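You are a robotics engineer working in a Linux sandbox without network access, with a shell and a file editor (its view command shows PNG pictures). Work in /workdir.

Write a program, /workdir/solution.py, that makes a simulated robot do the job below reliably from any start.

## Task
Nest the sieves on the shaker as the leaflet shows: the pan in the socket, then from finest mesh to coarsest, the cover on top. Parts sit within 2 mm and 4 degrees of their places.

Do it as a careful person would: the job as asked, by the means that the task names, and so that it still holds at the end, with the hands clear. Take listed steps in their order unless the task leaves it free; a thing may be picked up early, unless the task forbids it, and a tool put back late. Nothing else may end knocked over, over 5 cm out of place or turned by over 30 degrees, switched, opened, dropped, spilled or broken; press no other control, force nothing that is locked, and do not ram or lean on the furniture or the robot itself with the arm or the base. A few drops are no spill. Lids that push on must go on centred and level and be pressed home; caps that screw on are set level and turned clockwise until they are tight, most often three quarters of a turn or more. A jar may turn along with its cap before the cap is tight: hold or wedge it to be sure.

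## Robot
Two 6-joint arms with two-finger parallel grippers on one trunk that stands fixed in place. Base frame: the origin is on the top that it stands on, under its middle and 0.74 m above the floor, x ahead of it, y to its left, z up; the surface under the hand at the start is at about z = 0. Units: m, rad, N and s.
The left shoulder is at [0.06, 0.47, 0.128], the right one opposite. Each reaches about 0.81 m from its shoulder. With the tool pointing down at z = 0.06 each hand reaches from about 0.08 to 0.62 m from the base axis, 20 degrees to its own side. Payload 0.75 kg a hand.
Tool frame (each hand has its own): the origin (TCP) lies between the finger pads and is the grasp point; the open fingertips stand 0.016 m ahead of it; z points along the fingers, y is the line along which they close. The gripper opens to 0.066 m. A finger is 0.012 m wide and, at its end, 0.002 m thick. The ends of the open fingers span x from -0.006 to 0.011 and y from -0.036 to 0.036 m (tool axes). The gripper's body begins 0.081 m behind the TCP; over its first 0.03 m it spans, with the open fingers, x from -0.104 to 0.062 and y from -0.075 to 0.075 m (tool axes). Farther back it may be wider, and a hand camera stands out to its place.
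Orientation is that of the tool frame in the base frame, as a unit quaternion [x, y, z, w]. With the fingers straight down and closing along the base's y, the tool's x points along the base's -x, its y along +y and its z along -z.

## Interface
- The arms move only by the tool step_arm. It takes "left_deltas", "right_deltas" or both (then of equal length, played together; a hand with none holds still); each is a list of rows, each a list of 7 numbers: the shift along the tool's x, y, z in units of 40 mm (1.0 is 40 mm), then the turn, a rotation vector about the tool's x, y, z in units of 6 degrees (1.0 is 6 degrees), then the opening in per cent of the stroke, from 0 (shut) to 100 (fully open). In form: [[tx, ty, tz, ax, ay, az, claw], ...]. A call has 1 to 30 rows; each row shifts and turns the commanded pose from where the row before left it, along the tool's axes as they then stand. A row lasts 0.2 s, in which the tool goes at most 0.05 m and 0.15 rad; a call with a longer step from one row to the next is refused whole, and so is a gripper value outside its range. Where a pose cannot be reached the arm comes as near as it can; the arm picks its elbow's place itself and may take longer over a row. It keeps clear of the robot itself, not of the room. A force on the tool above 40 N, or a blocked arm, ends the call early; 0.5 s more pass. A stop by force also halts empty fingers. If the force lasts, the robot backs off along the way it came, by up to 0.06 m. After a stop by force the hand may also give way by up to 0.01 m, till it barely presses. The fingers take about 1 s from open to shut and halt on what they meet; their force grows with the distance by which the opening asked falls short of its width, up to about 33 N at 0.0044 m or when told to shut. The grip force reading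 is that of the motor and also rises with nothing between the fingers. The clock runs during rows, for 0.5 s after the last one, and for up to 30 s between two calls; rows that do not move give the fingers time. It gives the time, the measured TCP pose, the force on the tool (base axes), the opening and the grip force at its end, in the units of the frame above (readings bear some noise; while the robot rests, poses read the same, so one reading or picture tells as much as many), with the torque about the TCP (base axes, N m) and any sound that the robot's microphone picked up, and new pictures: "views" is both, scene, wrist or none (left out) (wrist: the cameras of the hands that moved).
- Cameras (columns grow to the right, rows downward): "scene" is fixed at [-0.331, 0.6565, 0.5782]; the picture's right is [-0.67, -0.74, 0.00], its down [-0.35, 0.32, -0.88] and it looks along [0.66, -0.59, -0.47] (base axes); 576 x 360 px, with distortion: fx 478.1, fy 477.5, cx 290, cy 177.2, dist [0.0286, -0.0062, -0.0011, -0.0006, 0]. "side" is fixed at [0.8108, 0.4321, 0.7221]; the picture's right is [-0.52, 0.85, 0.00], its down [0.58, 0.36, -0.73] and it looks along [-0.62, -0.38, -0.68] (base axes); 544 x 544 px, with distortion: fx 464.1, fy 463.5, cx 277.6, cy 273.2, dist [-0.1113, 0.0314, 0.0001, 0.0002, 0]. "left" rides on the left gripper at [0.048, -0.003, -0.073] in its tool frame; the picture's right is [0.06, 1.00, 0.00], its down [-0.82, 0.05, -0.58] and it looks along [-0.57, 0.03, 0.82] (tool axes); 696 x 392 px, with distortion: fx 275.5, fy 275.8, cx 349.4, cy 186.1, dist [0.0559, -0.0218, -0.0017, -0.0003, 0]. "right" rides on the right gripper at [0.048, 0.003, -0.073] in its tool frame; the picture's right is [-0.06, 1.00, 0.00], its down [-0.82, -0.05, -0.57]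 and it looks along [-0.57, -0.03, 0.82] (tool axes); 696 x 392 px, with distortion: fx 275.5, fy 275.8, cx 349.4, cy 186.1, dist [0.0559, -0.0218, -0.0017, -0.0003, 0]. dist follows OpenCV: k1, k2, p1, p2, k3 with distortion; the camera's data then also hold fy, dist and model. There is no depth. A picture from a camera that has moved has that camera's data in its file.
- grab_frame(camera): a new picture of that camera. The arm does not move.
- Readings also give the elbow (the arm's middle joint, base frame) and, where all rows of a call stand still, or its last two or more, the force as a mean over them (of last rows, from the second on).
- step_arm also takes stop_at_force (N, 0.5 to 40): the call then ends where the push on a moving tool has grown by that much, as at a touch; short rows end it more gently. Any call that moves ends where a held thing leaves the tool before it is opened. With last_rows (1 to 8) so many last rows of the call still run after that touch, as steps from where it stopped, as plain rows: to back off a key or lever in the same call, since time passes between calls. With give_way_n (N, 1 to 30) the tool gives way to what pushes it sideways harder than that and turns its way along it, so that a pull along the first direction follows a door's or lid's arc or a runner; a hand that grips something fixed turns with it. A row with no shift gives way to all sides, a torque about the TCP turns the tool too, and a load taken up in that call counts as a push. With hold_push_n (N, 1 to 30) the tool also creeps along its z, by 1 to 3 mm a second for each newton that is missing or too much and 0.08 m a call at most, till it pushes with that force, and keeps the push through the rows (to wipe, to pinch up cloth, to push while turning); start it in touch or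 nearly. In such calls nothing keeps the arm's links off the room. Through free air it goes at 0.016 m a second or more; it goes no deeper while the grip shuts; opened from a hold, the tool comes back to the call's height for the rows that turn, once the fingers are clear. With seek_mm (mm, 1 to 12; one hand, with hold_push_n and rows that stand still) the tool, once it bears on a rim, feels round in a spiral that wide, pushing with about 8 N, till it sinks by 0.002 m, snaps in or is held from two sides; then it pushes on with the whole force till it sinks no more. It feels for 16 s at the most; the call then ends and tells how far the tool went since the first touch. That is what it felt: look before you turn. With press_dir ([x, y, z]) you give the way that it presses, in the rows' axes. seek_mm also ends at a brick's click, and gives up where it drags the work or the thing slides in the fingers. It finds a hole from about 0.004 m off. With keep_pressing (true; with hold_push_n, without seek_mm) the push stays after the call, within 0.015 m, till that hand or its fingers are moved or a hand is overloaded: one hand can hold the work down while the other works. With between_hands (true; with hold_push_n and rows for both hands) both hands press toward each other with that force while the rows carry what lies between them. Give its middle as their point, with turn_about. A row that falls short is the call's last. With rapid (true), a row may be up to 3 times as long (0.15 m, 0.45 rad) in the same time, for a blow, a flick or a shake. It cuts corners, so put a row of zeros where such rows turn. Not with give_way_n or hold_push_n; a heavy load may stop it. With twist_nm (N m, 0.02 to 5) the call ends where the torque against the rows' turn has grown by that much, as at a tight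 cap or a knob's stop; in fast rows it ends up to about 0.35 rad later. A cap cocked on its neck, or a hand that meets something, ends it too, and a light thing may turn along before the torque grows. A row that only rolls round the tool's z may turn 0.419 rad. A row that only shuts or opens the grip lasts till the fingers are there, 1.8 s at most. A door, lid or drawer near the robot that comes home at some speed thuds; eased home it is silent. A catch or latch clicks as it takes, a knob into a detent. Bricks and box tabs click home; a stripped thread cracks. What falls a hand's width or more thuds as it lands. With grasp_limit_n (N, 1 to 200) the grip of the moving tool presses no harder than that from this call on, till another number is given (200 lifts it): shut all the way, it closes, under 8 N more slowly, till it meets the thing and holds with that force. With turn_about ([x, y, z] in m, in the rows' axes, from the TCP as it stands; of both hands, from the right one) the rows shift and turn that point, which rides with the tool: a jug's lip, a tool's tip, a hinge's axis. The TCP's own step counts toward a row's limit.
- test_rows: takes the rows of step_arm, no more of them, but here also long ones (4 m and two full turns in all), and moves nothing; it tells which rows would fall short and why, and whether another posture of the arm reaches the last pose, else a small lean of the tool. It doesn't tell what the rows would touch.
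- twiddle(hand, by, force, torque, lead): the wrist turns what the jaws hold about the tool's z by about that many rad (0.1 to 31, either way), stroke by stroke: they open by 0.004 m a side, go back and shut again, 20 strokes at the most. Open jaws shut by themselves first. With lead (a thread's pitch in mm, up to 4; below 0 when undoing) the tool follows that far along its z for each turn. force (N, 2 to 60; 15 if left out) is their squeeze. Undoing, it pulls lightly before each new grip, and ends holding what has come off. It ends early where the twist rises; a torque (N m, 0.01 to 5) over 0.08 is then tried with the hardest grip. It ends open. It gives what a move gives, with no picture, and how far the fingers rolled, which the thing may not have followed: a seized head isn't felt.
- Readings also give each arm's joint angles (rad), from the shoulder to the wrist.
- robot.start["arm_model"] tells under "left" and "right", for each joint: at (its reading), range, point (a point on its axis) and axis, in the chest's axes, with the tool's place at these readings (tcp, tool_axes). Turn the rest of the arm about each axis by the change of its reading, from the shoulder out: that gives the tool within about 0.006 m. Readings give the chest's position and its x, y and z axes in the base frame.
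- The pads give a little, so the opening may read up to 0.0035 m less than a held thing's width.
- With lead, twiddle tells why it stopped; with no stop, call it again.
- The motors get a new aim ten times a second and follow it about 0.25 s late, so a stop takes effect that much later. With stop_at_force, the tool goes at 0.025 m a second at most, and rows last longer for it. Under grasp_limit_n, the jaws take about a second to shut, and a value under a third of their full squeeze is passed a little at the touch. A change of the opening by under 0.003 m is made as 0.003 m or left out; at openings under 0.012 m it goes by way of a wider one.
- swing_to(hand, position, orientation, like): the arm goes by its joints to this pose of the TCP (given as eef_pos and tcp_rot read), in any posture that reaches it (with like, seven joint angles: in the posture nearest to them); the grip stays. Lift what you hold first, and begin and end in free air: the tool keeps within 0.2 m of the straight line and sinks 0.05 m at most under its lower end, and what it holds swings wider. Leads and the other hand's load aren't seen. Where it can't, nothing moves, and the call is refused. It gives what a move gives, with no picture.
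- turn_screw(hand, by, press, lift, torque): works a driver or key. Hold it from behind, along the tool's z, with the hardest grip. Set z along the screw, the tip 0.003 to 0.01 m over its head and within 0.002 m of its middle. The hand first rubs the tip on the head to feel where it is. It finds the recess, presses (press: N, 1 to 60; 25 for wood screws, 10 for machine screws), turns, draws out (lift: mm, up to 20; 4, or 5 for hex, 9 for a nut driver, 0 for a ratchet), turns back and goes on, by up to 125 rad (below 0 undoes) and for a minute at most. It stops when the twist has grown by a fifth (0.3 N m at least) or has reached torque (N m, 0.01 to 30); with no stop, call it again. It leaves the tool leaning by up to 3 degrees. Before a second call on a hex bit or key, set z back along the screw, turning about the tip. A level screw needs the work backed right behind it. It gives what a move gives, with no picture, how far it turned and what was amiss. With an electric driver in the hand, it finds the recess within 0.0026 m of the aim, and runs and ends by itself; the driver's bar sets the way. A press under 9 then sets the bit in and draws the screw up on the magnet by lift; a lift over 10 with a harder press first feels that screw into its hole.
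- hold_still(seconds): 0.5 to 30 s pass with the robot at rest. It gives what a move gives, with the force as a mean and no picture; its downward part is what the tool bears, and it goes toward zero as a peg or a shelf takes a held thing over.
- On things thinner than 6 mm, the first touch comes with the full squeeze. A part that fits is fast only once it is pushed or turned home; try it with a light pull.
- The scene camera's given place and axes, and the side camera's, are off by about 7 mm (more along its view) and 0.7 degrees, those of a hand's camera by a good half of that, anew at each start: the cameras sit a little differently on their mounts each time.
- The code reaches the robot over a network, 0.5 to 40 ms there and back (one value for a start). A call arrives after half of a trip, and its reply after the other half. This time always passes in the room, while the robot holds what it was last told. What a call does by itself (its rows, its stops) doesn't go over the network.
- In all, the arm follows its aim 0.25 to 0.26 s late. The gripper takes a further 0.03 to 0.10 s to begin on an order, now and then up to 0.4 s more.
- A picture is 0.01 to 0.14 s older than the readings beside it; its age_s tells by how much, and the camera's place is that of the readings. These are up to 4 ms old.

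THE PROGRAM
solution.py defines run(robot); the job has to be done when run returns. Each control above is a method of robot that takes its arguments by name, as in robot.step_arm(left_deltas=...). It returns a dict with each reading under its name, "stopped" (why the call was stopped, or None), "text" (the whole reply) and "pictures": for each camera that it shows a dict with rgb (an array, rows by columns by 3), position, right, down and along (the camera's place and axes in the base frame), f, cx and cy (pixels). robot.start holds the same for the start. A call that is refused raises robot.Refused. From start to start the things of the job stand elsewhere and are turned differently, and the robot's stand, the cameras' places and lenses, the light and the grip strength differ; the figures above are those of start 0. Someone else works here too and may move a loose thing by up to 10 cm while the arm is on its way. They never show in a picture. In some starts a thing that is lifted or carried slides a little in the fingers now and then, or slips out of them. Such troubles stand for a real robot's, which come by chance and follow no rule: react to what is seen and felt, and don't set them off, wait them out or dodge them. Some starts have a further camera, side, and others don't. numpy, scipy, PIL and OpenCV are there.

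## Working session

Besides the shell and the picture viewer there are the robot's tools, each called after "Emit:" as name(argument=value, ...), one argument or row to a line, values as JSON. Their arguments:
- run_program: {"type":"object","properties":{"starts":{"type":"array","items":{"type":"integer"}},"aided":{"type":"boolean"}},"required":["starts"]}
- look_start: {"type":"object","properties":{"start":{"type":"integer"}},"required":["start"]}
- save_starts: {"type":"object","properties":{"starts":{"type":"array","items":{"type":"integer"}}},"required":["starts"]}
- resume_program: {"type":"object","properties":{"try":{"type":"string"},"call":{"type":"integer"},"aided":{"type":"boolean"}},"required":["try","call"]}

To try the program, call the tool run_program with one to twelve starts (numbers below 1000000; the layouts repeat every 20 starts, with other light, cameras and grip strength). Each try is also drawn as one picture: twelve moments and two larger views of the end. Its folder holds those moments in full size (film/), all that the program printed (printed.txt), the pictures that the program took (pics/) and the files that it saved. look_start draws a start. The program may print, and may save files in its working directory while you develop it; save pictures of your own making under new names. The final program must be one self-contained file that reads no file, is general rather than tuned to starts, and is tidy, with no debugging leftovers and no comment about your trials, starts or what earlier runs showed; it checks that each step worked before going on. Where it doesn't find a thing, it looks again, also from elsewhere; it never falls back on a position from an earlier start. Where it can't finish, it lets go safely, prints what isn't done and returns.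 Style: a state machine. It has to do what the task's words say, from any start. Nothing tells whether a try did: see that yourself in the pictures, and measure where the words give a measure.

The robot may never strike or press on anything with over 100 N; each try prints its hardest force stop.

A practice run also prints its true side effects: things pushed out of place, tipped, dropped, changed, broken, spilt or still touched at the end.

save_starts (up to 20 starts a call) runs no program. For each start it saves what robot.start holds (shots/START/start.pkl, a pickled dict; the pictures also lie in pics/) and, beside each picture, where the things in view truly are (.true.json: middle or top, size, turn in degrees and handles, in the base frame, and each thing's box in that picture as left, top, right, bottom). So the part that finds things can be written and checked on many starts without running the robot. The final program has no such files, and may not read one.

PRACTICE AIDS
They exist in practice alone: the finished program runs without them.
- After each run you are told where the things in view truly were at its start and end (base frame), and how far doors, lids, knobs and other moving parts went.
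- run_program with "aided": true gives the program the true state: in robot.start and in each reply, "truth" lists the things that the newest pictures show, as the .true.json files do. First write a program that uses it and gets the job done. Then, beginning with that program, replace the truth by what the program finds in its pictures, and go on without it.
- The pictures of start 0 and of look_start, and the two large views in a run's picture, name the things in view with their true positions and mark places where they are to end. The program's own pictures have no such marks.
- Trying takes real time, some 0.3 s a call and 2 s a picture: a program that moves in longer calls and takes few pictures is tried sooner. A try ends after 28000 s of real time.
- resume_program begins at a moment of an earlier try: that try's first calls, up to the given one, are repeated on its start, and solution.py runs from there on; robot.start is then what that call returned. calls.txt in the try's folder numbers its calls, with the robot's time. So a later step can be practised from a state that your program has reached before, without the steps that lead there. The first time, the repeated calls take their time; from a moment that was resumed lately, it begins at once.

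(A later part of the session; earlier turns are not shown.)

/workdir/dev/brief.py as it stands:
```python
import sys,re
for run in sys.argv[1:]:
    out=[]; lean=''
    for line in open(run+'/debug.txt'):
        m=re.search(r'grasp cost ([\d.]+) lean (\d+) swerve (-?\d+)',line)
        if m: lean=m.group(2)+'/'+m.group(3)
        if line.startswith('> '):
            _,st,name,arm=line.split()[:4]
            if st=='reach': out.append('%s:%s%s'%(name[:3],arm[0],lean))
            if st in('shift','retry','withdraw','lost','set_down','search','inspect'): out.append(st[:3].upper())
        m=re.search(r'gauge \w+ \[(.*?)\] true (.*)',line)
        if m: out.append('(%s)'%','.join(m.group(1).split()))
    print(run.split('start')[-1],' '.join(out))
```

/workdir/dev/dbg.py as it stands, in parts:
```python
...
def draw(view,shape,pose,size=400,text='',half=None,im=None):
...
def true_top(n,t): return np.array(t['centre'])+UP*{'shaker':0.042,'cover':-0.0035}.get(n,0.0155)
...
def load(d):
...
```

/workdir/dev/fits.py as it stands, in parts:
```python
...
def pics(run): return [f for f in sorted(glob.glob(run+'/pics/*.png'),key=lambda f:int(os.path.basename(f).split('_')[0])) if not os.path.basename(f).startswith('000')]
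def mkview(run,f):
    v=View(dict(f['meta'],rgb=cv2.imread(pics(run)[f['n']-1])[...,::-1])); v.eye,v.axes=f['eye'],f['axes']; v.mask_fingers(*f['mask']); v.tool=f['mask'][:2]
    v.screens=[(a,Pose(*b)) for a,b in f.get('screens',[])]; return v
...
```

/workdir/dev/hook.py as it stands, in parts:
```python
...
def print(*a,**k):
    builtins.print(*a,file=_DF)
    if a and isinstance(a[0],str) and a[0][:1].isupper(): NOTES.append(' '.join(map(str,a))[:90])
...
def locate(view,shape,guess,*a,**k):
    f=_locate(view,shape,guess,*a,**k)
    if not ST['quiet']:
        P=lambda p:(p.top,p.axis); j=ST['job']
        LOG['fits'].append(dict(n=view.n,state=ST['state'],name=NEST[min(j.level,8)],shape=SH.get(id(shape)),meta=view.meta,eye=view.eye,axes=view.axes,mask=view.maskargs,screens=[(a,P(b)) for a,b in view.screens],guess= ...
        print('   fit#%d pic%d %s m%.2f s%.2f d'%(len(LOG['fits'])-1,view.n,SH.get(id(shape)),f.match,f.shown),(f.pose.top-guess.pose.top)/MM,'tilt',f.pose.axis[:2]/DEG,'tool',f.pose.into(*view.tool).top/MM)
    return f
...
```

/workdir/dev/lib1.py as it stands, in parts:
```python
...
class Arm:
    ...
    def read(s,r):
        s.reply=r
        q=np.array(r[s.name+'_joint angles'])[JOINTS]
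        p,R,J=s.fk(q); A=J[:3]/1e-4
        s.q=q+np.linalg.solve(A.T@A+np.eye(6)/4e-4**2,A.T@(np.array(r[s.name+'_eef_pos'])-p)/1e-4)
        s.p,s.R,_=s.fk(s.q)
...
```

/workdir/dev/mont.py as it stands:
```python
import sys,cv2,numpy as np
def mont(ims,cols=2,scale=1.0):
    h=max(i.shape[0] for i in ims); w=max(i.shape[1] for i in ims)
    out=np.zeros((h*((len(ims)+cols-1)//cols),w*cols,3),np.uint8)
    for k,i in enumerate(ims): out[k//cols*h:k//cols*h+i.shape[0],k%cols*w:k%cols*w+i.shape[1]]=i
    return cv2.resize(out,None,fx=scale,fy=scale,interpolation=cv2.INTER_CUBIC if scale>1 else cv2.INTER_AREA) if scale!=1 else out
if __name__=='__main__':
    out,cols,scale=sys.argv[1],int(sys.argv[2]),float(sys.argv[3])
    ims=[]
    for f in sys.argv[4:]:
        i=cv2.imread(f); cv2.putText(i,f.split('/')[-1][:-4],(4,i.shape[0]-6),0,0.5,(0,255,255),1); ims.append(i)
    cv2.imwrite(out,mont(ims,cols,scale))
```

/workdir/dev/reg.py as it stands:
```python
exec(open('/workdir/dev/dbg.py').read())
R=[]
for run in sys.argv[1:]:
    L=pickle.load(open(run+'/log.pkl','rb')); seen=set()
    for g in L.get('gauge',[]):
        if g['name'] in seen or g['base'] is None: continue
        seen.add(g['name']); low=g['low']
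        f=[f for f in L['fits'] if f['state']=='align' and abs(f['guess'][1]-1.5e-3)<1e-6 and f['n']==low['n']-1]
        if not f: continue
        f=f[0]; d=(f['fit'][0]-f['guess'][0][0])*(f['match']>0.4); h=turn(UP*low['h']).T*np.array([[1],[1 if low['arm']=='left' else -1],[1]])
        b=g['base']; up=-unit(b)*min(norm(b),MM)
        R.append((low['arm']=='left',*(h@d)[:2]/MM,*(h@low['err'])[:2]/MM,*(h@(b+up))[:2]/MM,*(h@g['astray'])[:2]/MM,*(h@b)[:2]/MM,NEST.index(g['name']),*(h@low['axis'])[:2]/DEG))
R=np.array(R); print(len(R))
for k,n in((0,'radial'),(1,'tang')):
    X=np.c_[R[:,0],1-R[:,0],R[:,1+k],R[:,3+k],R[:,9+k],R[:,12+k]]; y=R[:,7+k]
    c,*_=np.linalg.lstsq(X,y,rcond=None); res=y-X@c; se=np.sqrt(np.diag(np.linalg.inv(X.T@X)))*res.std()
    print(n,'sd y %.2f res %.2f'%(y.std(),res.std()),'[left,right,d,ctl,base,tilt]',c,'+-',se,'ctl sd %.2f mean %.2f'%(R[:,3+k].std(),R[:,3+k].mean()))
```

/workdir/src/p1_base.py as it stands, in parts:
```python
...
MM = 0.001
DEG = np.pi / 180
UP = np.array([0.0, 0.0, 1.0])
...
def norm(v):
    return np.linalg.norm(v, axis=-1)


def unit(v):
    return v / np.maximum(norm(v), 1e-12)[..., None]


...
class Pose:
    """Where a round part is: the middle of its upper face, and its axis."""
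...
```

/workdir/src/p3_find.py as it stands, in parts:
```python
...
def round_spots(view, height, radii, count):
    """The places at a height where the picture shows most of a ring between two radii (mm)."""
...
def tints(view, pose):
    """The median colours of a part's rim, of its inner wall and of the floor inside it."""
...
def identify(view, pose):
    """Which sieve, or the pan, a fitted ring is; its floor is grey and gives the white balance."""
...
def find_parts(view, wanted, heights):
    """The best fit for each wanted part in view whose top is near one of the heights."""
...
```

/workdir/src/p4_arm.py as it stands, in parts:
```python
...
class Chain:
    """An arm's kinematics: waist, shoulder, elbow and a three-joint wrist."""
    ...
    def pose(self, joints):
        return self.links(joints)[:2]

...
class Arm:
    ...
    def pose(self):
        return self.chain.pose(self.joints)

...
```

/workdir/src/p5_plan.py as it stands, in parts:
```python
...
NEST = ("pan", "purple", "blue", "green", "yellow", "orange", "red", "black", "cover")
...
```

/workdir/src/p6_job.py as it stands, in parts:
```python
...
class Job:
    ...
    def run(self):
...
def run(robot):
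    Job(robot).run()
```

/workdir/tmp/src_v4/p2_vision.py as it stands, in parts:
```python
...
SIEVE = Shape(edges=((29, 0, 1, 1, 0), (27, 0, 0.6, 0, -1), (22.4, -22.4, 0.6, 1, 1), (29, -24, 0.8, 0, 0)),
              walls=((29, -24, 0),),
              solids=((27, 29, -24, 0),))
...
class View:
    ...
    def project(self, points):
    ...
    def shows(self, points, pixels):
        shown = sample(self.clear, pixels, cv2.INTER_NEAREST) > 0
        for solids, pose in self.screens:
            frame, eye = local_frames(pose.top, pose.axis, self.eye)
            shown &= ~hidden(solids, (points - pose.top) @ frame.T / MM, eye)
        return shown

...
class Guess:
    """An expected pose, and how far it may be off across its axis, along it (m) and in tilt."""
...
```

```bash
cd /workdir && cp -r src tmp/src_v5 && python3 dev/brief.py runs/018_* | sed 's/ ([^)]*)//g' | grep "[A-Z][A-Z][A-Z]"; python3 dev/reg.py runs/018_*; for s in 46 43 49 48 50; do echo "== $s"; grep -v "nudge\|travel" runs/018_start$s/debug.txt | grep -B3 -A0 "^> \(retry\|withdraw\|set_down\)" | cut -c1-130 | head -20; done; grep -v "nudge\|travel" runs/018_start46/debug.txt | head -40 | cut -c1-150
```

```text
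43 pan:r15/-32 WIT pan:r25/24 pur:l35/-3 blu:r25/40 gre:l40/-60 yel:r20/35 ora:l45/-30 red:l50/34 bla:r20/0 cov:l50/-30
44 SEA pan:r20/4 pur:l40/35 blu:r20/0 gre:l45/-22 yel:r25/40 ora:l50/-40 red:l50/-23 bla:r25/-20 LOS WIT SEA bla:r25/-10 cov:l50/-30
46 pan:r15/15 pur:l20/30 blu:r20/13 SEA gre:l25/-80 yel:r15/16 ora:l30/20 red:l35/3 bla:r25/-20 cov:l40/-30
48 pan:r20/0 RET RET pur:l25/-95 blu:r25/30 blu:r25/-30 SHI gre:l30/1 yel:r20/0 ora:l35/40 red:l40/-22 bla:r25/-30 cov:l45/-30
49 pan:r20/-7 pur:l25/0 blu:r25/0 gre:l25/-7 yel:r20/22 WIT yel:r25/-27 ora:l30/29 red:l35/-30 bla:r30/-30 LOS WIT SEA bla:r30/-30 cov:l40/-30
50 SEA pan:r25/-18 pur:l40/38 blu:r25/0 gre:l45/-20 LOS WIT SEA gre:l45/-19 LOS SET INS gre:l45/-20 yel:r20/31 RET ora:l50/-30 red:l50/-2 bla:r25/-30 WIT bla:r25/20 cov:l50/-30
52 pan:r15/-14 pur:l25/25 blu:r25/-10 gre:l25/-20 yel:r20/22 yel:r25/0 SHI ora:l35/-30 red:l35/-90 bla:r25/-20 cov:l45/20
55 pan:r20/0 pur:l30/-22 blu:r20/-16 gre:l35/23 yel:r25/5 yel:r25/20 SHI ora:l40/39 red:l45/3 bla:r30/-30 cov:l50/-30
58 pan:r15/20 pur:l20/-10 LOS WIT SEA pur:l15/16 blu:r25/10 gre:l20/21 yel:r20/25 ora:l25/0 red:l30/-25 bla:r25/20 LOS WIT SEA bla:r25/0 cov:l40/-30
84
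radial sd y 0.50 res 0.34 [left,right,d,ctl,base,tilt] [ 0.16  0.27  0.04  0.76  0.07 -0.36] +- [0.06 0.07 0.08 0.09 0.09 0.07] ctl sd 0.53 mean 0.06
tang sd y 0.47 res 0.28 [left,right,d,ctl,base,tilt] [-0.07  0.03 -0.03  0.68 -0.03 -0.07] +- [0.05 0.05 0.1  0.07 0.06 0.15] ctl sd 0.51 mean -0.02
== 46
== 43
   grasp cost 0.3 lean 15 swerve -32 offsets [-0.7 -0.2  0.4  2.2 -0.5 -3.1]
> reach pan right try 1
   fit#2 pic8 PAN m0.10 s0.97 d [ 1.2  0.2 -1.3] tilt [1.6 0. ] tool [11.3 -0.7 56.3]
> withdraw pan right try 1
== 49
   grasp cost 0.1 lean 20 swerve 22 offsets [-0.8 -0.2 -0.3  1.  -1.2 -0.6]
> reach yellow right try 1
   fit#38 pic46 SIEVE m0.16 s0.93 d [-7.4 -2.5 -0.5] tilt [-6.2  0.3] tool [14.7  6.3 45.2]
> withdraw yellow right try 1
--
> recover black right try 1
> lost black right try 2
The black part has left the fingers.
> withdraw black right try 2
== 48
   fit#9 pic13 PAN m0.78 s0.77 d [ 0.  0. -0.] tilt [-0.1 -0.4] tool [ 1.2 -0.   2.2]
   truth pan ([296, -51, 97], 0) on ([296, -52, 42], 0)
   final err [-0.3  0.8  9.6]
> retry pan right try 1
--
   fit#15 pic16 PAN m0.72 s0.81 d [-2.8 -4.6  2.5] tilt [-5.5 -8.2] tool [ 5.4  0.2 -2.1]
   truth pan ([295, -53, 92], 10) on ([296, -52, 42], 0)
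   final err [-2.3 -3.   3.8]
> retry pan right try 2
== 50
> recover green left try 1
> lost green left try 2
The green part has left the fingers.
> withdraw green left try 2
--
   fit#44 pic45 SIEVE m0.29 s0.81 d [ 1.6  5.3 -1.2] tilt [ 17.7 -29.4] tool [-5.4  3.3  5.1]
   fit#45 pic45 SIEVE m0.27 s0.81 d [ 1.2 -1.  -9.5] tilt [-13.7  19.9] tool [ 6.1 -0.1  2.2]
> lost green left try 4
> set_down green left try 4
--
> align yellow right try 1
   fit#64 pic63 SIEVE m0.75 s0.76 d [-0. -0.  0.] tilt [-1.4 -2.2] tool [-0.3 -0.  -1.4]
   truth yellow ([345, -92, 200], 3) on ([345, -93, 160], 0)
> retry yellow right try 1
--
   grasp cost 1.9 lean 25 swerve -30 offsets [-0.7  0.1 -0.4  1.7  0.6  2.4]
> reach black right try 1
   fit#89 pic91 SIEVE m0.78 s1.00 d [-2.  -0.3 18.3] tilt [-0.3 -0.1] tool [-2.4  1.5 26.7]
> withdraw black right try 1
> survey pan None try 0
   scan pic 1 {'red': 0.63, 'orange': 0.79, 'purple': 0.77, 'cover': 0.89} False
   scan pic 2 {'orange': 0.82, 'purple': 0.76, 'cover': 0.88, 'red': 0.7} True
   scan pic 3 {'yellow': 0.81, 'blue': 0.84, 'black': 0.74, 'pan': 0.88} True
   scan pic 4 {'blue': 0.9, 'black': 0.71, 'pan': 0.86} True
> view_socket pan right try 0
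   fit#0 pic5 SOCKET m0.62 s0.97 d [-4.3 -2.3  2.6] tilt [-0.1 -0.8] tool [-13.3  -8.9  85.3]
   fit#1 pic6 SOCKET m0.72 s0.98 d [-2.2 -2.8 -4.5] tilt [0.1 0.6] tool [-10.5   5.6  95.8]
> choose pan right try 0
   scan pic 7 {'blue': 0.75, 'pan': 0.89, 'black': 0.78} True
   grasp cost 0.3 lean 15 swerve 15 offsets [ 0.2 -0.2 -0.  -0.5  2.5 -2.1]
> reach pan right try 1
   fit#2 pic8 PAN m0.83 s0.97 d [ 1.1  0.8 -0.2] tilt [-0.7 -0.1] tool [ 8.9 -0.6 54.5]
   fit#3 pic9 PAN m0.87 s0.97 d [-0.4 -0.3  0.3] tilt [-0.4  0.1] tool [ 9.   0.5 22.8]
> grip pan right try 1
   opening 0.0553
> lift pan right try 1
   fit#4 pic10 PAN m0.83 s0.80 d [-0.4 -0.3  1. ] tilt [-0.3  0.2] tool [1.9 0.  1.2]
> carry pan right try 1
   fit#5 pic11 PAN m0.78 s0.80 d [ 0.  0. -0.] tilt [-0.3 -0.4] tool [1.9 0.  1.2]
   fit#6 pic11 SOCKET m0.69 s0.50 d [ 0.7 -0.4 -0.1] tilt [-0.5  0.4] tool [10.3 70.1 60. ]
> align pan right try 1
   fit#7 pic12 PAN m0.82 s0.80 d [-0. -0.  0.] tilt [0.3 0.9] tool [1.9 0.1 1.2]
   fit#8 pic12 SOCKET m0.62 s0.36 d [-0.1 -1.3  0.1] tilt [-0.1  0.1] tool [13.5 -0.1 39.4]
   truth pan ([243, -39, 108], 1) on ([242, -41, 42], 0)
> lower pan right try 1
   fit#9 pic13 PAN m0.78 s0.80 d [ 0.  -0.1  0.1] tilt [-0.1  0.2] tool [1.9 0.  1.1]
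   truth pan ([242, -40, 88], 0) on ([242, -41, 42], 0)
   final err [0.3 0.3 1.3]
> release pan right try 1
   fit#10 pic14 PAN m0.79 s0.96 d [ 0.3 -0.8  0.8] tilt [-0.4  0. ] tool [10.3 -0.  60.3]
   truth pan ([242, -40, 88], 0) on ([242, -41, 42], 0)
> gauge pan right try 1
> accept pan right try 1
> choose purple right try 0
   scan pic 15 {'orange': 0.83, 'purple': 0.88} True
   grasp cost 0.3 lean 20 swerve 30 offsets [ 0.4 -0.3 -0.1  0.4  0.4 -6.1]
> reach purple left try 1
   fit#11 pic16 SIEVE m0.84 s0.98 d [ 0.2  0.  -0.7] tilt [ 3.  -0.2] tool [ 7.  -1.1 43.1]
   fit#12 pic17 SIEVE m0.81 s0.96 d [ 0.5 -0.3  0.2] tilt [ 3.1 -0.3] tool [ 9.1 -0.3 22.8]
```

```bash
cd /workdir && cat dev/scanview.py | head -30; grep -A22 "^> search green" runs/018_start46/debug.txt | grep "scan\|travel" | cut -c1-110; for s in 44 50; do grep -v "nudge\|travel" runs/018_start$s/debug.txt | head -10 | cut -c1-120; done;  grep -v "nudge\|travel" runs/018_start50/debug.txt | grep -A14 "fit#38 " | cut -c1-130; python3 dev/fits.py 3 420 runs/018_start50 39 40 89
```

```text
import sys
args=sys.argv[1:]; __name__='x'
exec(open('/workdir/dev/fits.py').read())
ims=[]
for a in args:
    if a.startswith('runs'): run=a; L=pickle.load(open(run+'/log.pkl','rb')); continue
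    f=[s for s in L['scans'] if s['n']==int(a)][0]; v=mkview(run,f)
    im=(255*(v.image[...,::-1].clip(0,255)/255)**0.75).astype(np.uint8).copy()
    for n,fit in find_parts(v,NEST,0.036).items():
        P=fit.pose; pts,pix,nor,w,s,_=v.trace(KINDS[n].shape,P.top[None],P.axis[None],48)
        for p,x,y in zip(pix[0],w[0],s[0]):
            if x>0 and y: cv2.circle(im,(int(p[0]*8),int(p[1]*8)),4,(255,0,255),-1,cv2.LINE_AA,3)
        c=v.project(P.top); cv2.putText(im,'%s %.2f'%(n,fit.match),(int(c[0])+25,int(c[1])),0,0.45,(0,0,255),1)
    ims.append(im)
cv2.imwrite('/workdir/tmp/a.png',mont(ims,2))
     travel 1 to [275.2  52.4 237.2] short [-1.6  0.9  2.4]
   scan pic 35 {} True
     travel 1 to [250. 380. 250.] short [ 0.5 -1.7  0. ]
     travel 1 to [ 292.1 -118.9  245.1] short [-0.7 -2.7  3.3]
   scan pic 36 {'orange': 0.78} True
     travel 1 to [ 250. -380.  250.] short [ 0.6  0.3 -1.6]
     travel 1 to [290.  118.6 244.1] short [-1.4  1.2  3. ]
   scan pic 37 {'orange': 0.86} True
     travel 1 to [250. 380. 250.] short [ 1.  -1.1  0.6]
     travel 1 to [ 148.8 -120.5  245.1] short [ 0.2 -3.1  2. ]
   scan pic 38 {'orange': 0.74, 'cover': 0.87} True
     travel 1 to [ 250. -380.  250.] short [ 0.9 -0.4 -1.8]
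     travel 1 to [146.7 120.9 244.1] short [0.2 2.9 2.2]
   scan pic 39 {'cover': 0.89} True
     travel 1 to [250. 380. 250.] short [ 0.9 -0.8  0.3]
     travel 1 to [ 411.1 -142.1  238.3] short [ 0.9 -2.4  4.5]
   scan pic 40 {} True
     travel 1 to [ 250. -380.  250.] short [ 0.7 -0.  -1.3]
     travel 1 to [409.1 141.1 237.2] short [-1.   2.8  3.1]
   scan pic 41 {} True
     travel 1 to [250. 380. 250.] short [ 1.3 -1.2  0.5]
     travel 1 to [ 287.6 -266.4  245.1] short [-1.8 -3.7  1.5]
> survey pan None try 0
   scan pic 1 {'orange': 0.85, 'red': 0.87, 'green': 0.84, 'cover': 0.92} False
   scan pic 2 {'red': 0.92, 'green': 0.85, 'orange': 0.84, 'purple': 0.84, 'cover': 0.9} False
   scan pic 3 {'yellow': 0.73, 'blue': 0.68, 'black': 0.62, 'pan': 0.77} False
   scan pic 4 {'blue': 0.71, 'yellow': 0.74, 'pan': 0.78, 'black': 0.63} False
> view_socket pan right try 0
> search pan right try 0
   scan pic 5 {'orange': 0.84, 'cover': 0.91} True
> view_socket pan left try 1
   fit#0 pic6 SOCKET m0.70 s1.00 d [-1.6  0.3  0.4] tilt [-0.2  0.3] tool [-13.3  -4.8  90.7]
> survey pan None try 0
   scan pic 1 {'red': 0.73, 'purple': 0.73, 'green': 0.77, 'orange': 0.75} False
   scan pic 2 {'red': 0.77, 'purple': 0.78, 'green': 0.82, 'cover': 0.89} False
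   scan pic 3 {'yellow': 0.78, 'black': 0.63, 'pan': 0.77} False
   scan pic 4 {'yellow': 0.8, 'black': 0.61, 'pan': 0.8, 'blue': 0.67, 'cover': 0.77} False
> view_socket pan right try 0
> search pan right try 0
   scan pic 5 {'orange': 0.77, 'cover': 0.88} True
> view_socket pan left try 1
   fit#0 pic6 SOCKET m0.70 s1.00 d [-0.2  0.7  1.8] tilt [0.1 0.2] tool [-14.5   1.1  88.1]
   fit#38 pic44 SIEVE m0.33 s0.81 d [ 3.4 -3.5 -0.2] tilt [  5.8 -38.9] tool [-7.8  3.1  7.9]
   fit#39 pic44 SIEVE m0.28 s0.82 d [ 0.1 -0.4 -2.2] tilt [-7.4 23.3] tool [ 4.   0.5 -0.1]
> carry green left try 4
   fit#40 pic45 SIEVE m0.45 s0.74 d [-0.2  0.7  0.6] tilt [ 1.6 -0.7] tool [-6.6 -0.9 -1.2]
   fit#41 pic45 SIEVE m0.45 s0.77 d [ 0.2 -0.8 -0.4] tilt [5.  0.6] tool [-6.7 -1.3  0.5]
   fit#42 pic45 SIEVE m0.27 s0.77 d [ 0.7  4.2 -1.7] tilt [ 17.1 -27. ] tool [-4.9  1.9  1.9]
   fit#43 pic45 SIEVE m0.38 s0.70 d [ 1.2 -0.3 -2.9] tilt [-2.5  9.2] tool [-2.2 -0.1 -0.6]
   fit#44 pic45 SIEVE m0.29 s0.81 d [ 1.6  5.3 -1.2] tilt [ 17.7 -29.4] tool [-5.4  3.3  5.1]
   fit#45 pic45 SIEVE m0.27 s0.81 d [ 1.2 -1.  -9.5] tilt [-13.7  19.9] tool [ 6.1 -0.1  2.2]
> lost green left try 4
> set_down green left try 4
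   fit#46 pic46 SIEVE m0.77 s1.00 d [-1.5 -2.4 -0.1] tilt [ 0.3 -0.1] tool [ 7.3  2.4 54.1]
> inspect green left try 4
   fit#47 pic47 SIEVE m0.20 s1.00 d [-0.4  0.9  0.6] tilt [-0.5  1.6] tool [-20.3  -2.7  76.4]
   fit#48 pic47 SIEVE m0.66 s1.00 d [ -0.2   0.5 -29.6] tilt [0.4 0.4] tool [-8.9 -2.7 97.8]
```

View /workdir/tmp/a.png

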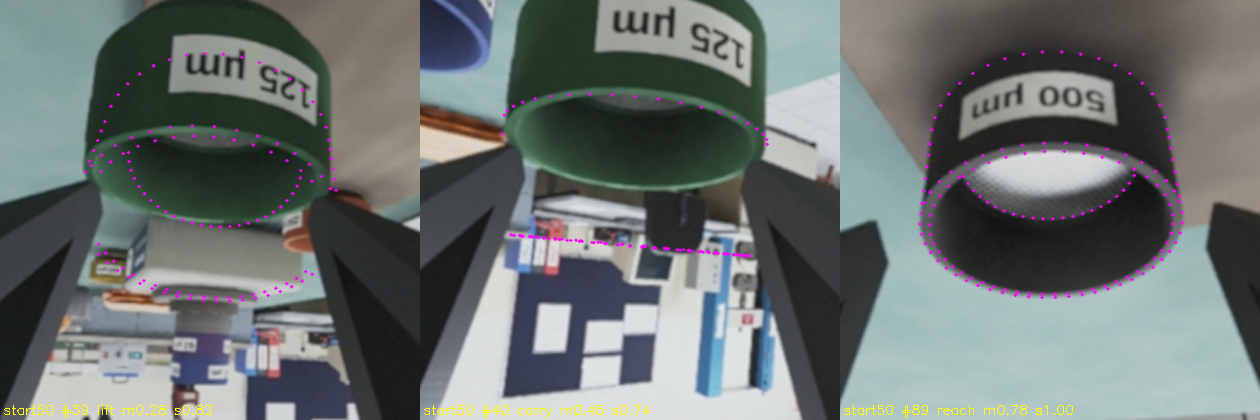

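```bash
cd /workdir && cat dev/fits.py | head -20; sed -i 's/find_parts(v,NEST,0.036)/find_parts(v,NEST,(0.036,))/' dev/scanview.py; grep "scan pic" runs/018_start46/debug.txt | sed -n 8,24p | cut -c1-90; grep -B4 "fit#89" runs/018_start50/debug.txt | grep -v nudge | cut -c1-120;  grep "scan pic 9[0-3]" runs/018_start50/debug.txt; python3 dev/scanview.py runs/018_start46 1 2 15 runs/018_start50 90
```

```text
# usage: fits.py run cols size fit#...   (whole picture with the fit drawn if size==0)
import sys,os
exec(open('/workdir/dev/dbg.py').read())
def pics(run): return [f for f in sorted(glob.glob(run+'/pics/*.png'),key=lambda f:int(os.path.basename(f).split('_')[0])) if not os.path.basename(f).startswith('000')]
def mkview(run,f):
    v=View(dict(f['meta'],rgb=cv2.imread(pics(run)[f['n']-1])[...,::-1])); v.eye,v.axes=f['eye'],f['axes']; v.mask_fingers(*f['mask']); v.tool=f['mask'][:2]
    v.screens=[(a,Pose(*b)) for a,b in f.get('screens',[])]; return v
if __name__=='__main__':
    cols,size=int(sys.argv[1]),int(sys.argv[2]); ims=[]
    for a in sys.argv[3:]:
        if a.startswith('runs'): run=a; L=pickle.load(open(run+'/log.pkl','rb')); continue
        f=L['fits'][int(a)]; v=mkview(run,f); sh=globals()[f['shape']]; P=Pose(*f['fit']); txt='%s #%s %s m%.2f s%.2f'%(run.split('_')[-1],a,f['state'],f['match'],f['shown'])
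        if size: ims.append(draw(v,sh,P,size,txt))
        else:
            im=(255*(v.image[...,::-1].clip(0,255)/255)**0.75).astype(np.uint8).copy(); pts,pix,nor,w,s,_=v.trace(sh,P.top[None],P.axis[None],48)
            for p,x,y in zip(pix[0],w[0],s[0]):
                if x>0 and y: cv2.circle(im,(int(p[0]*8),int(p[1]*8)),8,(255,0,255),-1,cv2.LINE_AA,3)
            cv2.putText(im,txt,(3,386),0,0.5,(0,255,255),1); ims.append(im)
    cv2.imwrite('/workdir/tmp/a.png',mont(ims,cols))
   scan pic 35 {} True
   scan pic 36 {'orange': 0.78} True
   scan pic 37 {'orange': 0.86} True
   scan pic 38 {'orange': 0.74, 'cover': 0.87} True
   scan pic 39 {'cover': 0.89} True
   scan pic 40 {} True
   scan pic 41 {} True
   scan pic 42 {'black': 0.75} True
   scan pic 43 {'red': 0.74, 'cover': 0.87} True
   scan pic 44 {'yellow': 0.81, 'black': 0.81} True
   scan pic 45 {} True
   scan pic 46 {'orange': 0.7, 'green': 0.68, 'cover': 0.88} True
   scan pic 47 {'cover': 0.87} True
   scan pic 57 {'yellow': 0.77, 'black': 0.87} True
   scan pic 67 {'orange': 0.87} True
   scan pic 77 {'red': 0.84, 'cover': 0.86} True
   scan pic 87 {'black': 0.79} True
   scan pic 90 {'black': 0.57} True
   grasp cost 1.9 lean 25 swerve -30 offsets [-0.7  0.1 -0.4  1.7  0.6  2.4]
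> reach black right try 1
     travel 1 to [ 358.8 -353.7   73.2] short [-2.9 -1.1 -8.7]
   fit#89 pic91 SIEVE m0.78 s1.00 d [-2.  -0.3 18.3] tilt [-0.3 -0.1] tool [-2.4  1.5 26.7]
   scan pic 90 {'black': 0.57} True
   scan pic 92 {'black': 0.68} True
```

View /workdir/tmp/a.png

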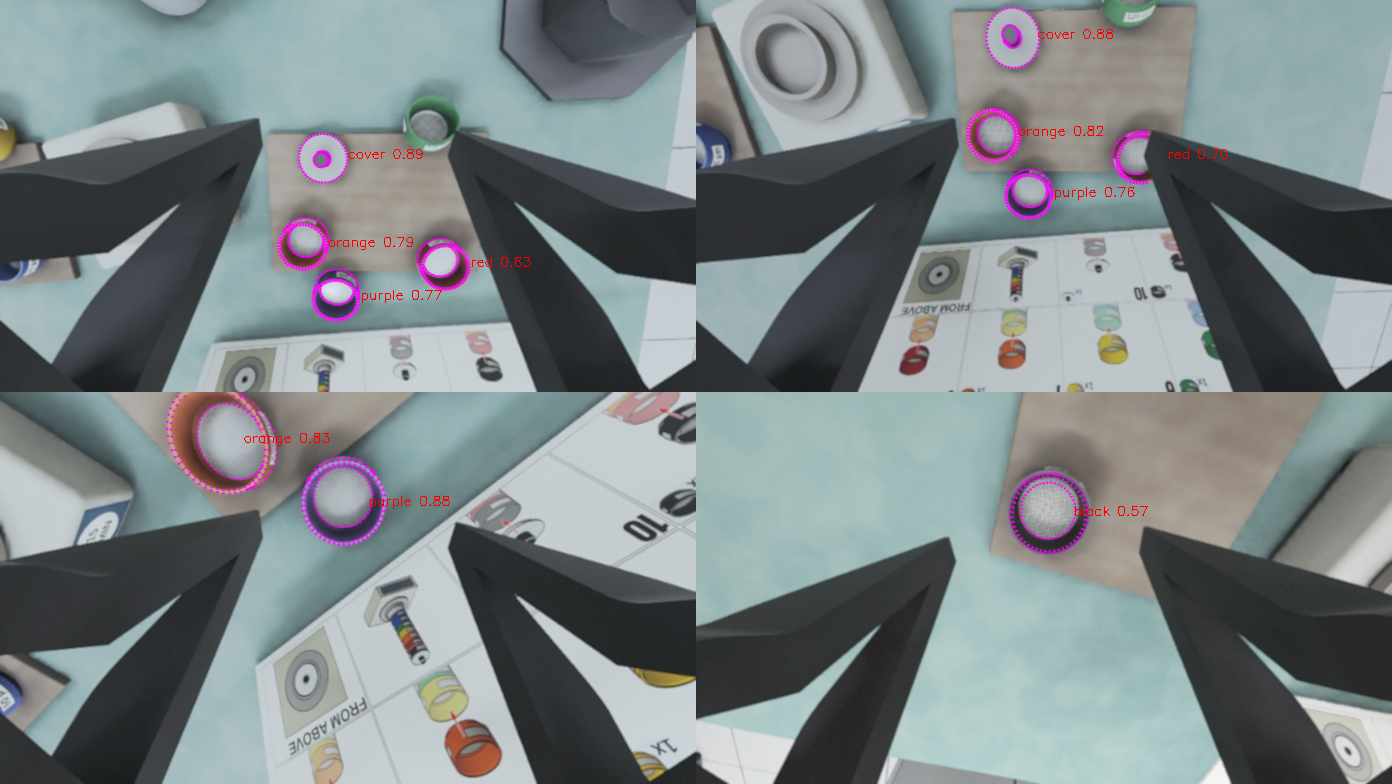

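```bash
cd /workdir && cat > dev/missstat.py <<'EOF'
import sys
args=sys.argv[1:]; __name__='x'
exec(open('/workdir/dev/fits.py').read())
from multiprocessing import Pool
def one(run):
    L=pickle.load(open(run+'/log.pkl','rb')); out=[]; P=pics(run)
    for f in L['scans']:
        T=L['truth'][f['n']-1]; v=mkview(run,f); want=NEST[f['level']:]
        found=find_parts(v,want,(0.036,))
        for n in want:
            if n not in T:
                if n in found: out.append((run[-2:],f['n'],n,'FALSE',found[n].match,0,0))
                continue
            top=true_top(n,T[n]); ring=top+0.029*np.array([[np.cos(a),np.sin(a),0] for a in np.arange(12)*np.pi/6])
            vis=v.shows(ring,v.project(ring)).mean(); ray=unit(v.eye-top)
            if n in found:
                d=found[n].pose.top-top; out.append((run[-2:],f['n'],n,'ok' if norm(d)<0.035 else 'FALSE',found[n].match,d@ray/MM,norm(v.eye-top)))
            elif vis>0.8 and ray[2]>np.cos(45*DEG) and top[2]<0.06: out.append((run[-2:],f['n'],n,'miss',0,T[n]['tilt'],norm(v.eye-top)))
    return out
with Pool(2) as p: R=sum(p.map(one,args),[])
pickle.dump(R,open('/workdir/tmp/miss.pkl','wb'))
for n in NEST:
    ok=[r for r in R if r[2]==n and r[3]=='ok']; near=np.array([r[5] for r in ok if r[6]<0.26])
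    print(n,'ok',len(ok),'match p5 %.2f'%np.percentile([r[4] for r in ok],5),'near depth',np.percentile(near,[0,50,100]).round(),'miss',[(r[0],r[1]) for r in R if r[2]==n and r[3]=='miss'],'false',[(r[0],r[1]) for r in R if r[2]==n and r[3]=='FALSE'])
EOF
time OMP_NUM_THREADS=1 python3 dev/missstat.py runs/017_* runs/018_*
```

```text
Traceback (most recent call last):
  File "/workdir/dev/missstat.py", line 20, in <module>
    with Pool(2) as p: R=sum(p.map(one,args),[])
                             ~~~~~^^^^^^^^^^
_pickle.PicklingError: Can't pickle <function one at 0x7fe591197740>: import of module 'x' failed

real	0m0.383s
user	0m0.362s
sys	0m0.022s
```

```bash
cd /workdir && sed -i "s/^from multiprocessing import Pool/from multiprocessing import Pool; __name__='__main__'; cv2.setNumThreads(1)/" dev/missstat.py && time OMP_NUM_THREADS=1 python3 dev/missstat.py runs/017_* runs/018_*
```

```text
pan ok 57 match p5 0.66 near depth [-3. -1.  2.] miss [] false []
purple ok 59 match p5 0.72 near depth [-5. -2.  2.] miss [('25', 1), ('37', 1), ('42', 1), ('44', 1)] false []
blue ok 69 match p5 0.63 near depth [-4. -2.  2.] miss [('13', 3), ('50', 3)] false []
green ok 63 match p5 0.64 near depth [-4. -1.  1.] miss [('31', 1), ('31', 2), ('46', 1), ('46', 47)] false []
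yellow ok 73 match p5 0.71 near depth [-4. -1.  1.] miss [] false []
orange ok 87 match p5 0.71 near depth [-4. -1.  1.] miss [('42', 1)] false []
red ok 83 match p5 0.71 near depth [-4. -2.  1.] miss [] false []
black ok 98 match p5 0.61 near depth [-18.  -3.   5.] miss [('14', 3), ('25', 3), ('31', 85), ('48', 59)] false []
cover ok 134 match p5 0.79 near depth [-4. -0.  5.] miss [('16', 35)] false []
real	5m20.325s
user	9m45.972s
sys	0m5.157s
```

```bash
cd /workdir && cat > dev/why.py <<'EOF'
import sys
args=sys.argv[1:]; __name__='x'
exec(open('/workdir/dev/fits.py').read())
ims=[]
for a in args:
    st,n,name=a.split(':'); run=sorted(glob.glob('runs/0*_start'+st))[-1]; L=pickle.load(open(run+'/log.pkl','rb'))
    f=[s for s in L['scans'] if s['n']==int(n)][0]; v=mkview(run,f); T=L['truth'][f['n']-1]; top=true_top(name,T[name])
    spots=round_spots(v,0.036,(21,33),12); d=norm(spots[:,:2]-top[:2]); k=d.argmin()
    g=Guess(Pose(spots[k] if d[k]<0.04 else top,UP),8*MM,12*MM,13*DEG); fit=locate(v,SIEVE,g,1); f2=locate(v,SIEVE,replace(g,pose=fit.pose))
    print(a,'spot %d/%d d%.0f'%(k,len(spots),d[k]/MM),'m1 %.2f'%fit.match,identify(v,fit.pose),'m2 %.2f s%.2f'%(f2.match,f2.shown),identify(v,f2.pose),'dz %.0f tilt %.0f/%d'%((f2.pose.top[2]-top[2])/MM,np.arccos(f2.pose.axis[2])/DEG,T[name]['tilt']),np.round(tints(v,f2.pose)).astype(int).tolist())
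    ims.append(draw(v,SIEVE,f2.pose,300,a))
cv2.imwrite('/workdir/tmp/a.png',mont(ims,5))
EOF
python3 dev/why.py 31:1:green 31:2:green 46:1:green 46:47:green 25:1:purple 37:1:purple 42:1:purple 44:1:purple 13:3:blue 50:3:blue 14:3:black 25:3:black 31:85:black 48:59:black 50:90:black
```

```text
31:1:green spot 3/12 d26 m1 0.56 green m2 0.56 s1.00 green dz -11 tilt 12/19 [[68, 116, 88], [69, 108, 88], [130, 139, 146]]
31:2:green spot 4/12 d3 m1 0.52 None m2 0.55 s1.00 green dz -3 tilt 19/19 [[86, 136, 111], [56, 99, 73], [116, 125, 129]]
46:1:green spot 5/12 d11 m1 0.55 green m2 0.60 s0.94 green dz -3 tilt 23/23 [[74, 119, 93], [50, 90, 65], [96, 104, 105]]
46:47:green spot 1/12 d3 m1 0.54 green m2 0.56 s1.00 green dz -8 tilt 14/23 [[69, 122, 89], [49, 87, 64], [102, 109, 112]]
25:1:purple spot 3/12 d13 m1 0.73 purple m2 0.73 s1.00 purple dz -3 tilt 15/14 [[123, 111, 153], [58, 48, 78], [147, 145, 152]]
37:1:purple spot 4/12 d13 m1 0.78 purple m2 0.78 s1.00 purple dz -3 tilt 21/21 [[137, 129, 168], [66, 56, 93], [158, 155, 170]]
42:1:purple spot 5/12 d30 m1 0.59 black m2 0.76 s1.00 purple dz -3 tilt 17/16 [[121, 118, 152], [50, 44, 70], [142, 143, 153]]
44:1:purple spot 4/12 d16 m1 0.87 purple m2 0.87 s1.00 purple dz 3 tilt 14/16 [[117, 116, 159], [44, 40, 75], [137, 142, 162]]
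13:3:blue spot 2/12 d12 m1 0.46 None m2 0.47 s1.00 None dz 9 tilt 6/24 [[82, 103, 144], [80, 85, 99], [140, 148, 167]]
50:3:blue spot 3/12 d9 m1 0.69 blue m2 0.69 s1.00 blue dz -2 tilt 17/19 [[98, 119, 159], [46, 58, 97], [149, 157, 169]]
14:3:black spot 3/12 d10 m1 0.70 black m2 0.70 s1.00 black dz -0 tilt 19/21 [[94, 99, 102], [38, 38, 39], [141, 143, 145]]
25:3:black spot 3/12 d32 m1 0.76 black m2 0.77 s1.00 black dz -13 tilt 23/20 [[103, 105, 103], [45, 41, 39], [153, 148, 144]]
31:85:black spot 0/2 d3 m1 0.64 black m2 0.53 s1.00 black dz -11 tilt 3/0 [[90, 91, 96], [54, 55, 59], [177, 181, 183]]
48:59:black spot 1/12 d8 m1 0.82 black m2 0.82 s0.89 black dz -2 tilt 19/19 [[127, 127, 134], [34, 34, 36], [153, 157, 162]]
50:90:black spot 0/5 d1 m1 0.65 black m2 0.57 s1.00 black dz -17 tilt 4/0 [[41, 41, 42], [41, 42, 43], [147, 150, 149]]
```

View /workdir/tmp/a.png

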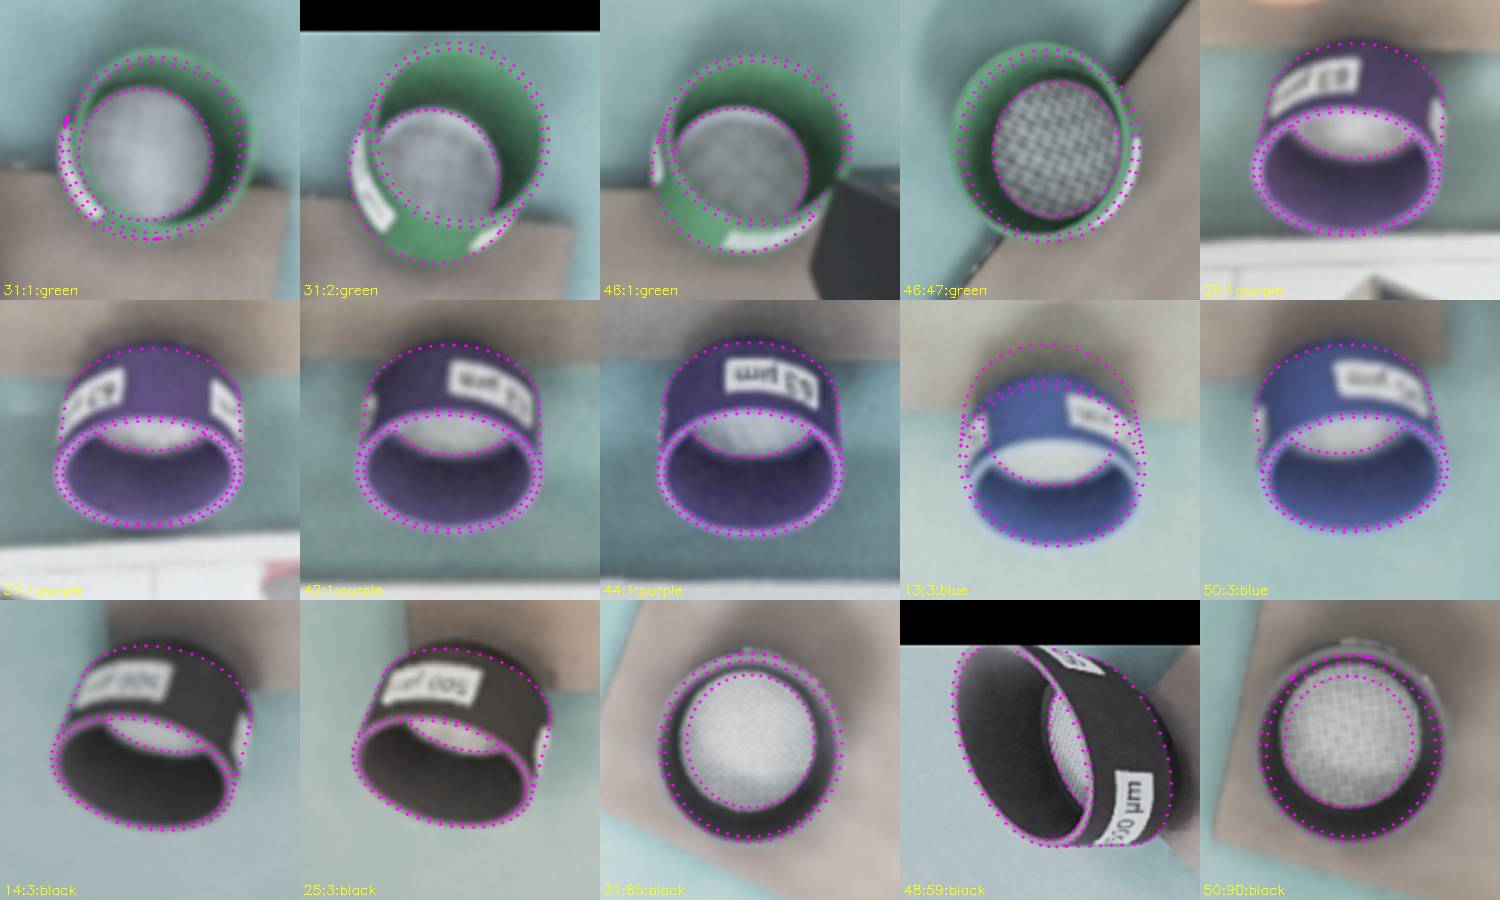

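```bash
cd /workdir && cat > dev/slips.py <<'EOF'
exec(open('/workdir/dev/dbg.py').read())
for run in sys.argv[1:]:
    try: L=pickle.load(open(run+'/log.pkl','rb')); lines=open(run+'/debug.txt').read().split('\n')
    except Exception: continue
    ms=L['moves']; names=[l.split()[1] for l in lines if 'has left the fingers' in l]; k=0
    for i,m in enumerate(ms):
        if i and m['state'] in('recover','lost') and ms[i-1]['state'] not in('recover','lost'):
            p=ms[i-1]; ch=Chain(L['start'],p['arm']); print(run[5:],names[k] if k<len(names) else '?',p['state'],'from',(ch.pose(p['r0'])[0]/MM).round(),'at',(ch.pose(p['read'])[0]/MM).round()); k+=1
EOF
python3 dev/slips.py runs/01[4578]_*
```

```text
014_start13 ? reach from [ 164. -330.   59.] at [ 165. -330.   55.]
014_start13 ? reach from [ 164. -328.   59.] at [ 165. -330.   54.]
014_start16 red grip from [120. 201.  86.] at [120. 201.  89.]
014_start30 ? carry from [400. -46. 188.] at [398. -43. 228.]
014_start31 ? release from [335. -49. 342.] at [330. -56. 364.]
015_start13 pan set_down from [ 173. -334.   84.] at [ 173. -334.   85.]
015_start13 pan set_down from [ 165. -330.   82.] at [ 166. -330.   83.]
015_start13 pan grip from [ 168. -329.   38.] at [ 166. -331.   82.]
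015_start22 orange set_down from [346. -28. 252.] at [437.  92.  87.]
015_start23 green carry from [166. 254.  76.] at [199. 220. 106.]
015_start23 green carry from [181. 227.  91.] at [227. 106. 197.]
015_start31 purple grip from [387. 251.  84.] at [387. 250.  85.]
017_start13 purple lift from [394. 150.  35.] at [391. 154.  70.]
017_start14 cover lift from [287.  80.  76.] at [286.  80.  77.]
018_start44 black carry from [ 339. -407.   84.] at [ 411. -252.  222.]
018_start49 black carry from [ 356. -284.   83.] at [ 372. -251.  128.]
018_start50 green carry from [268. 234.  89.] at [289. 206. 110.]
018_start58 purple lift from [323. 213.  37.] at [319. 215.  74.]
018_start58 black lift from [ 359. -286.   44.] at [ 355. -287.   87.]
```

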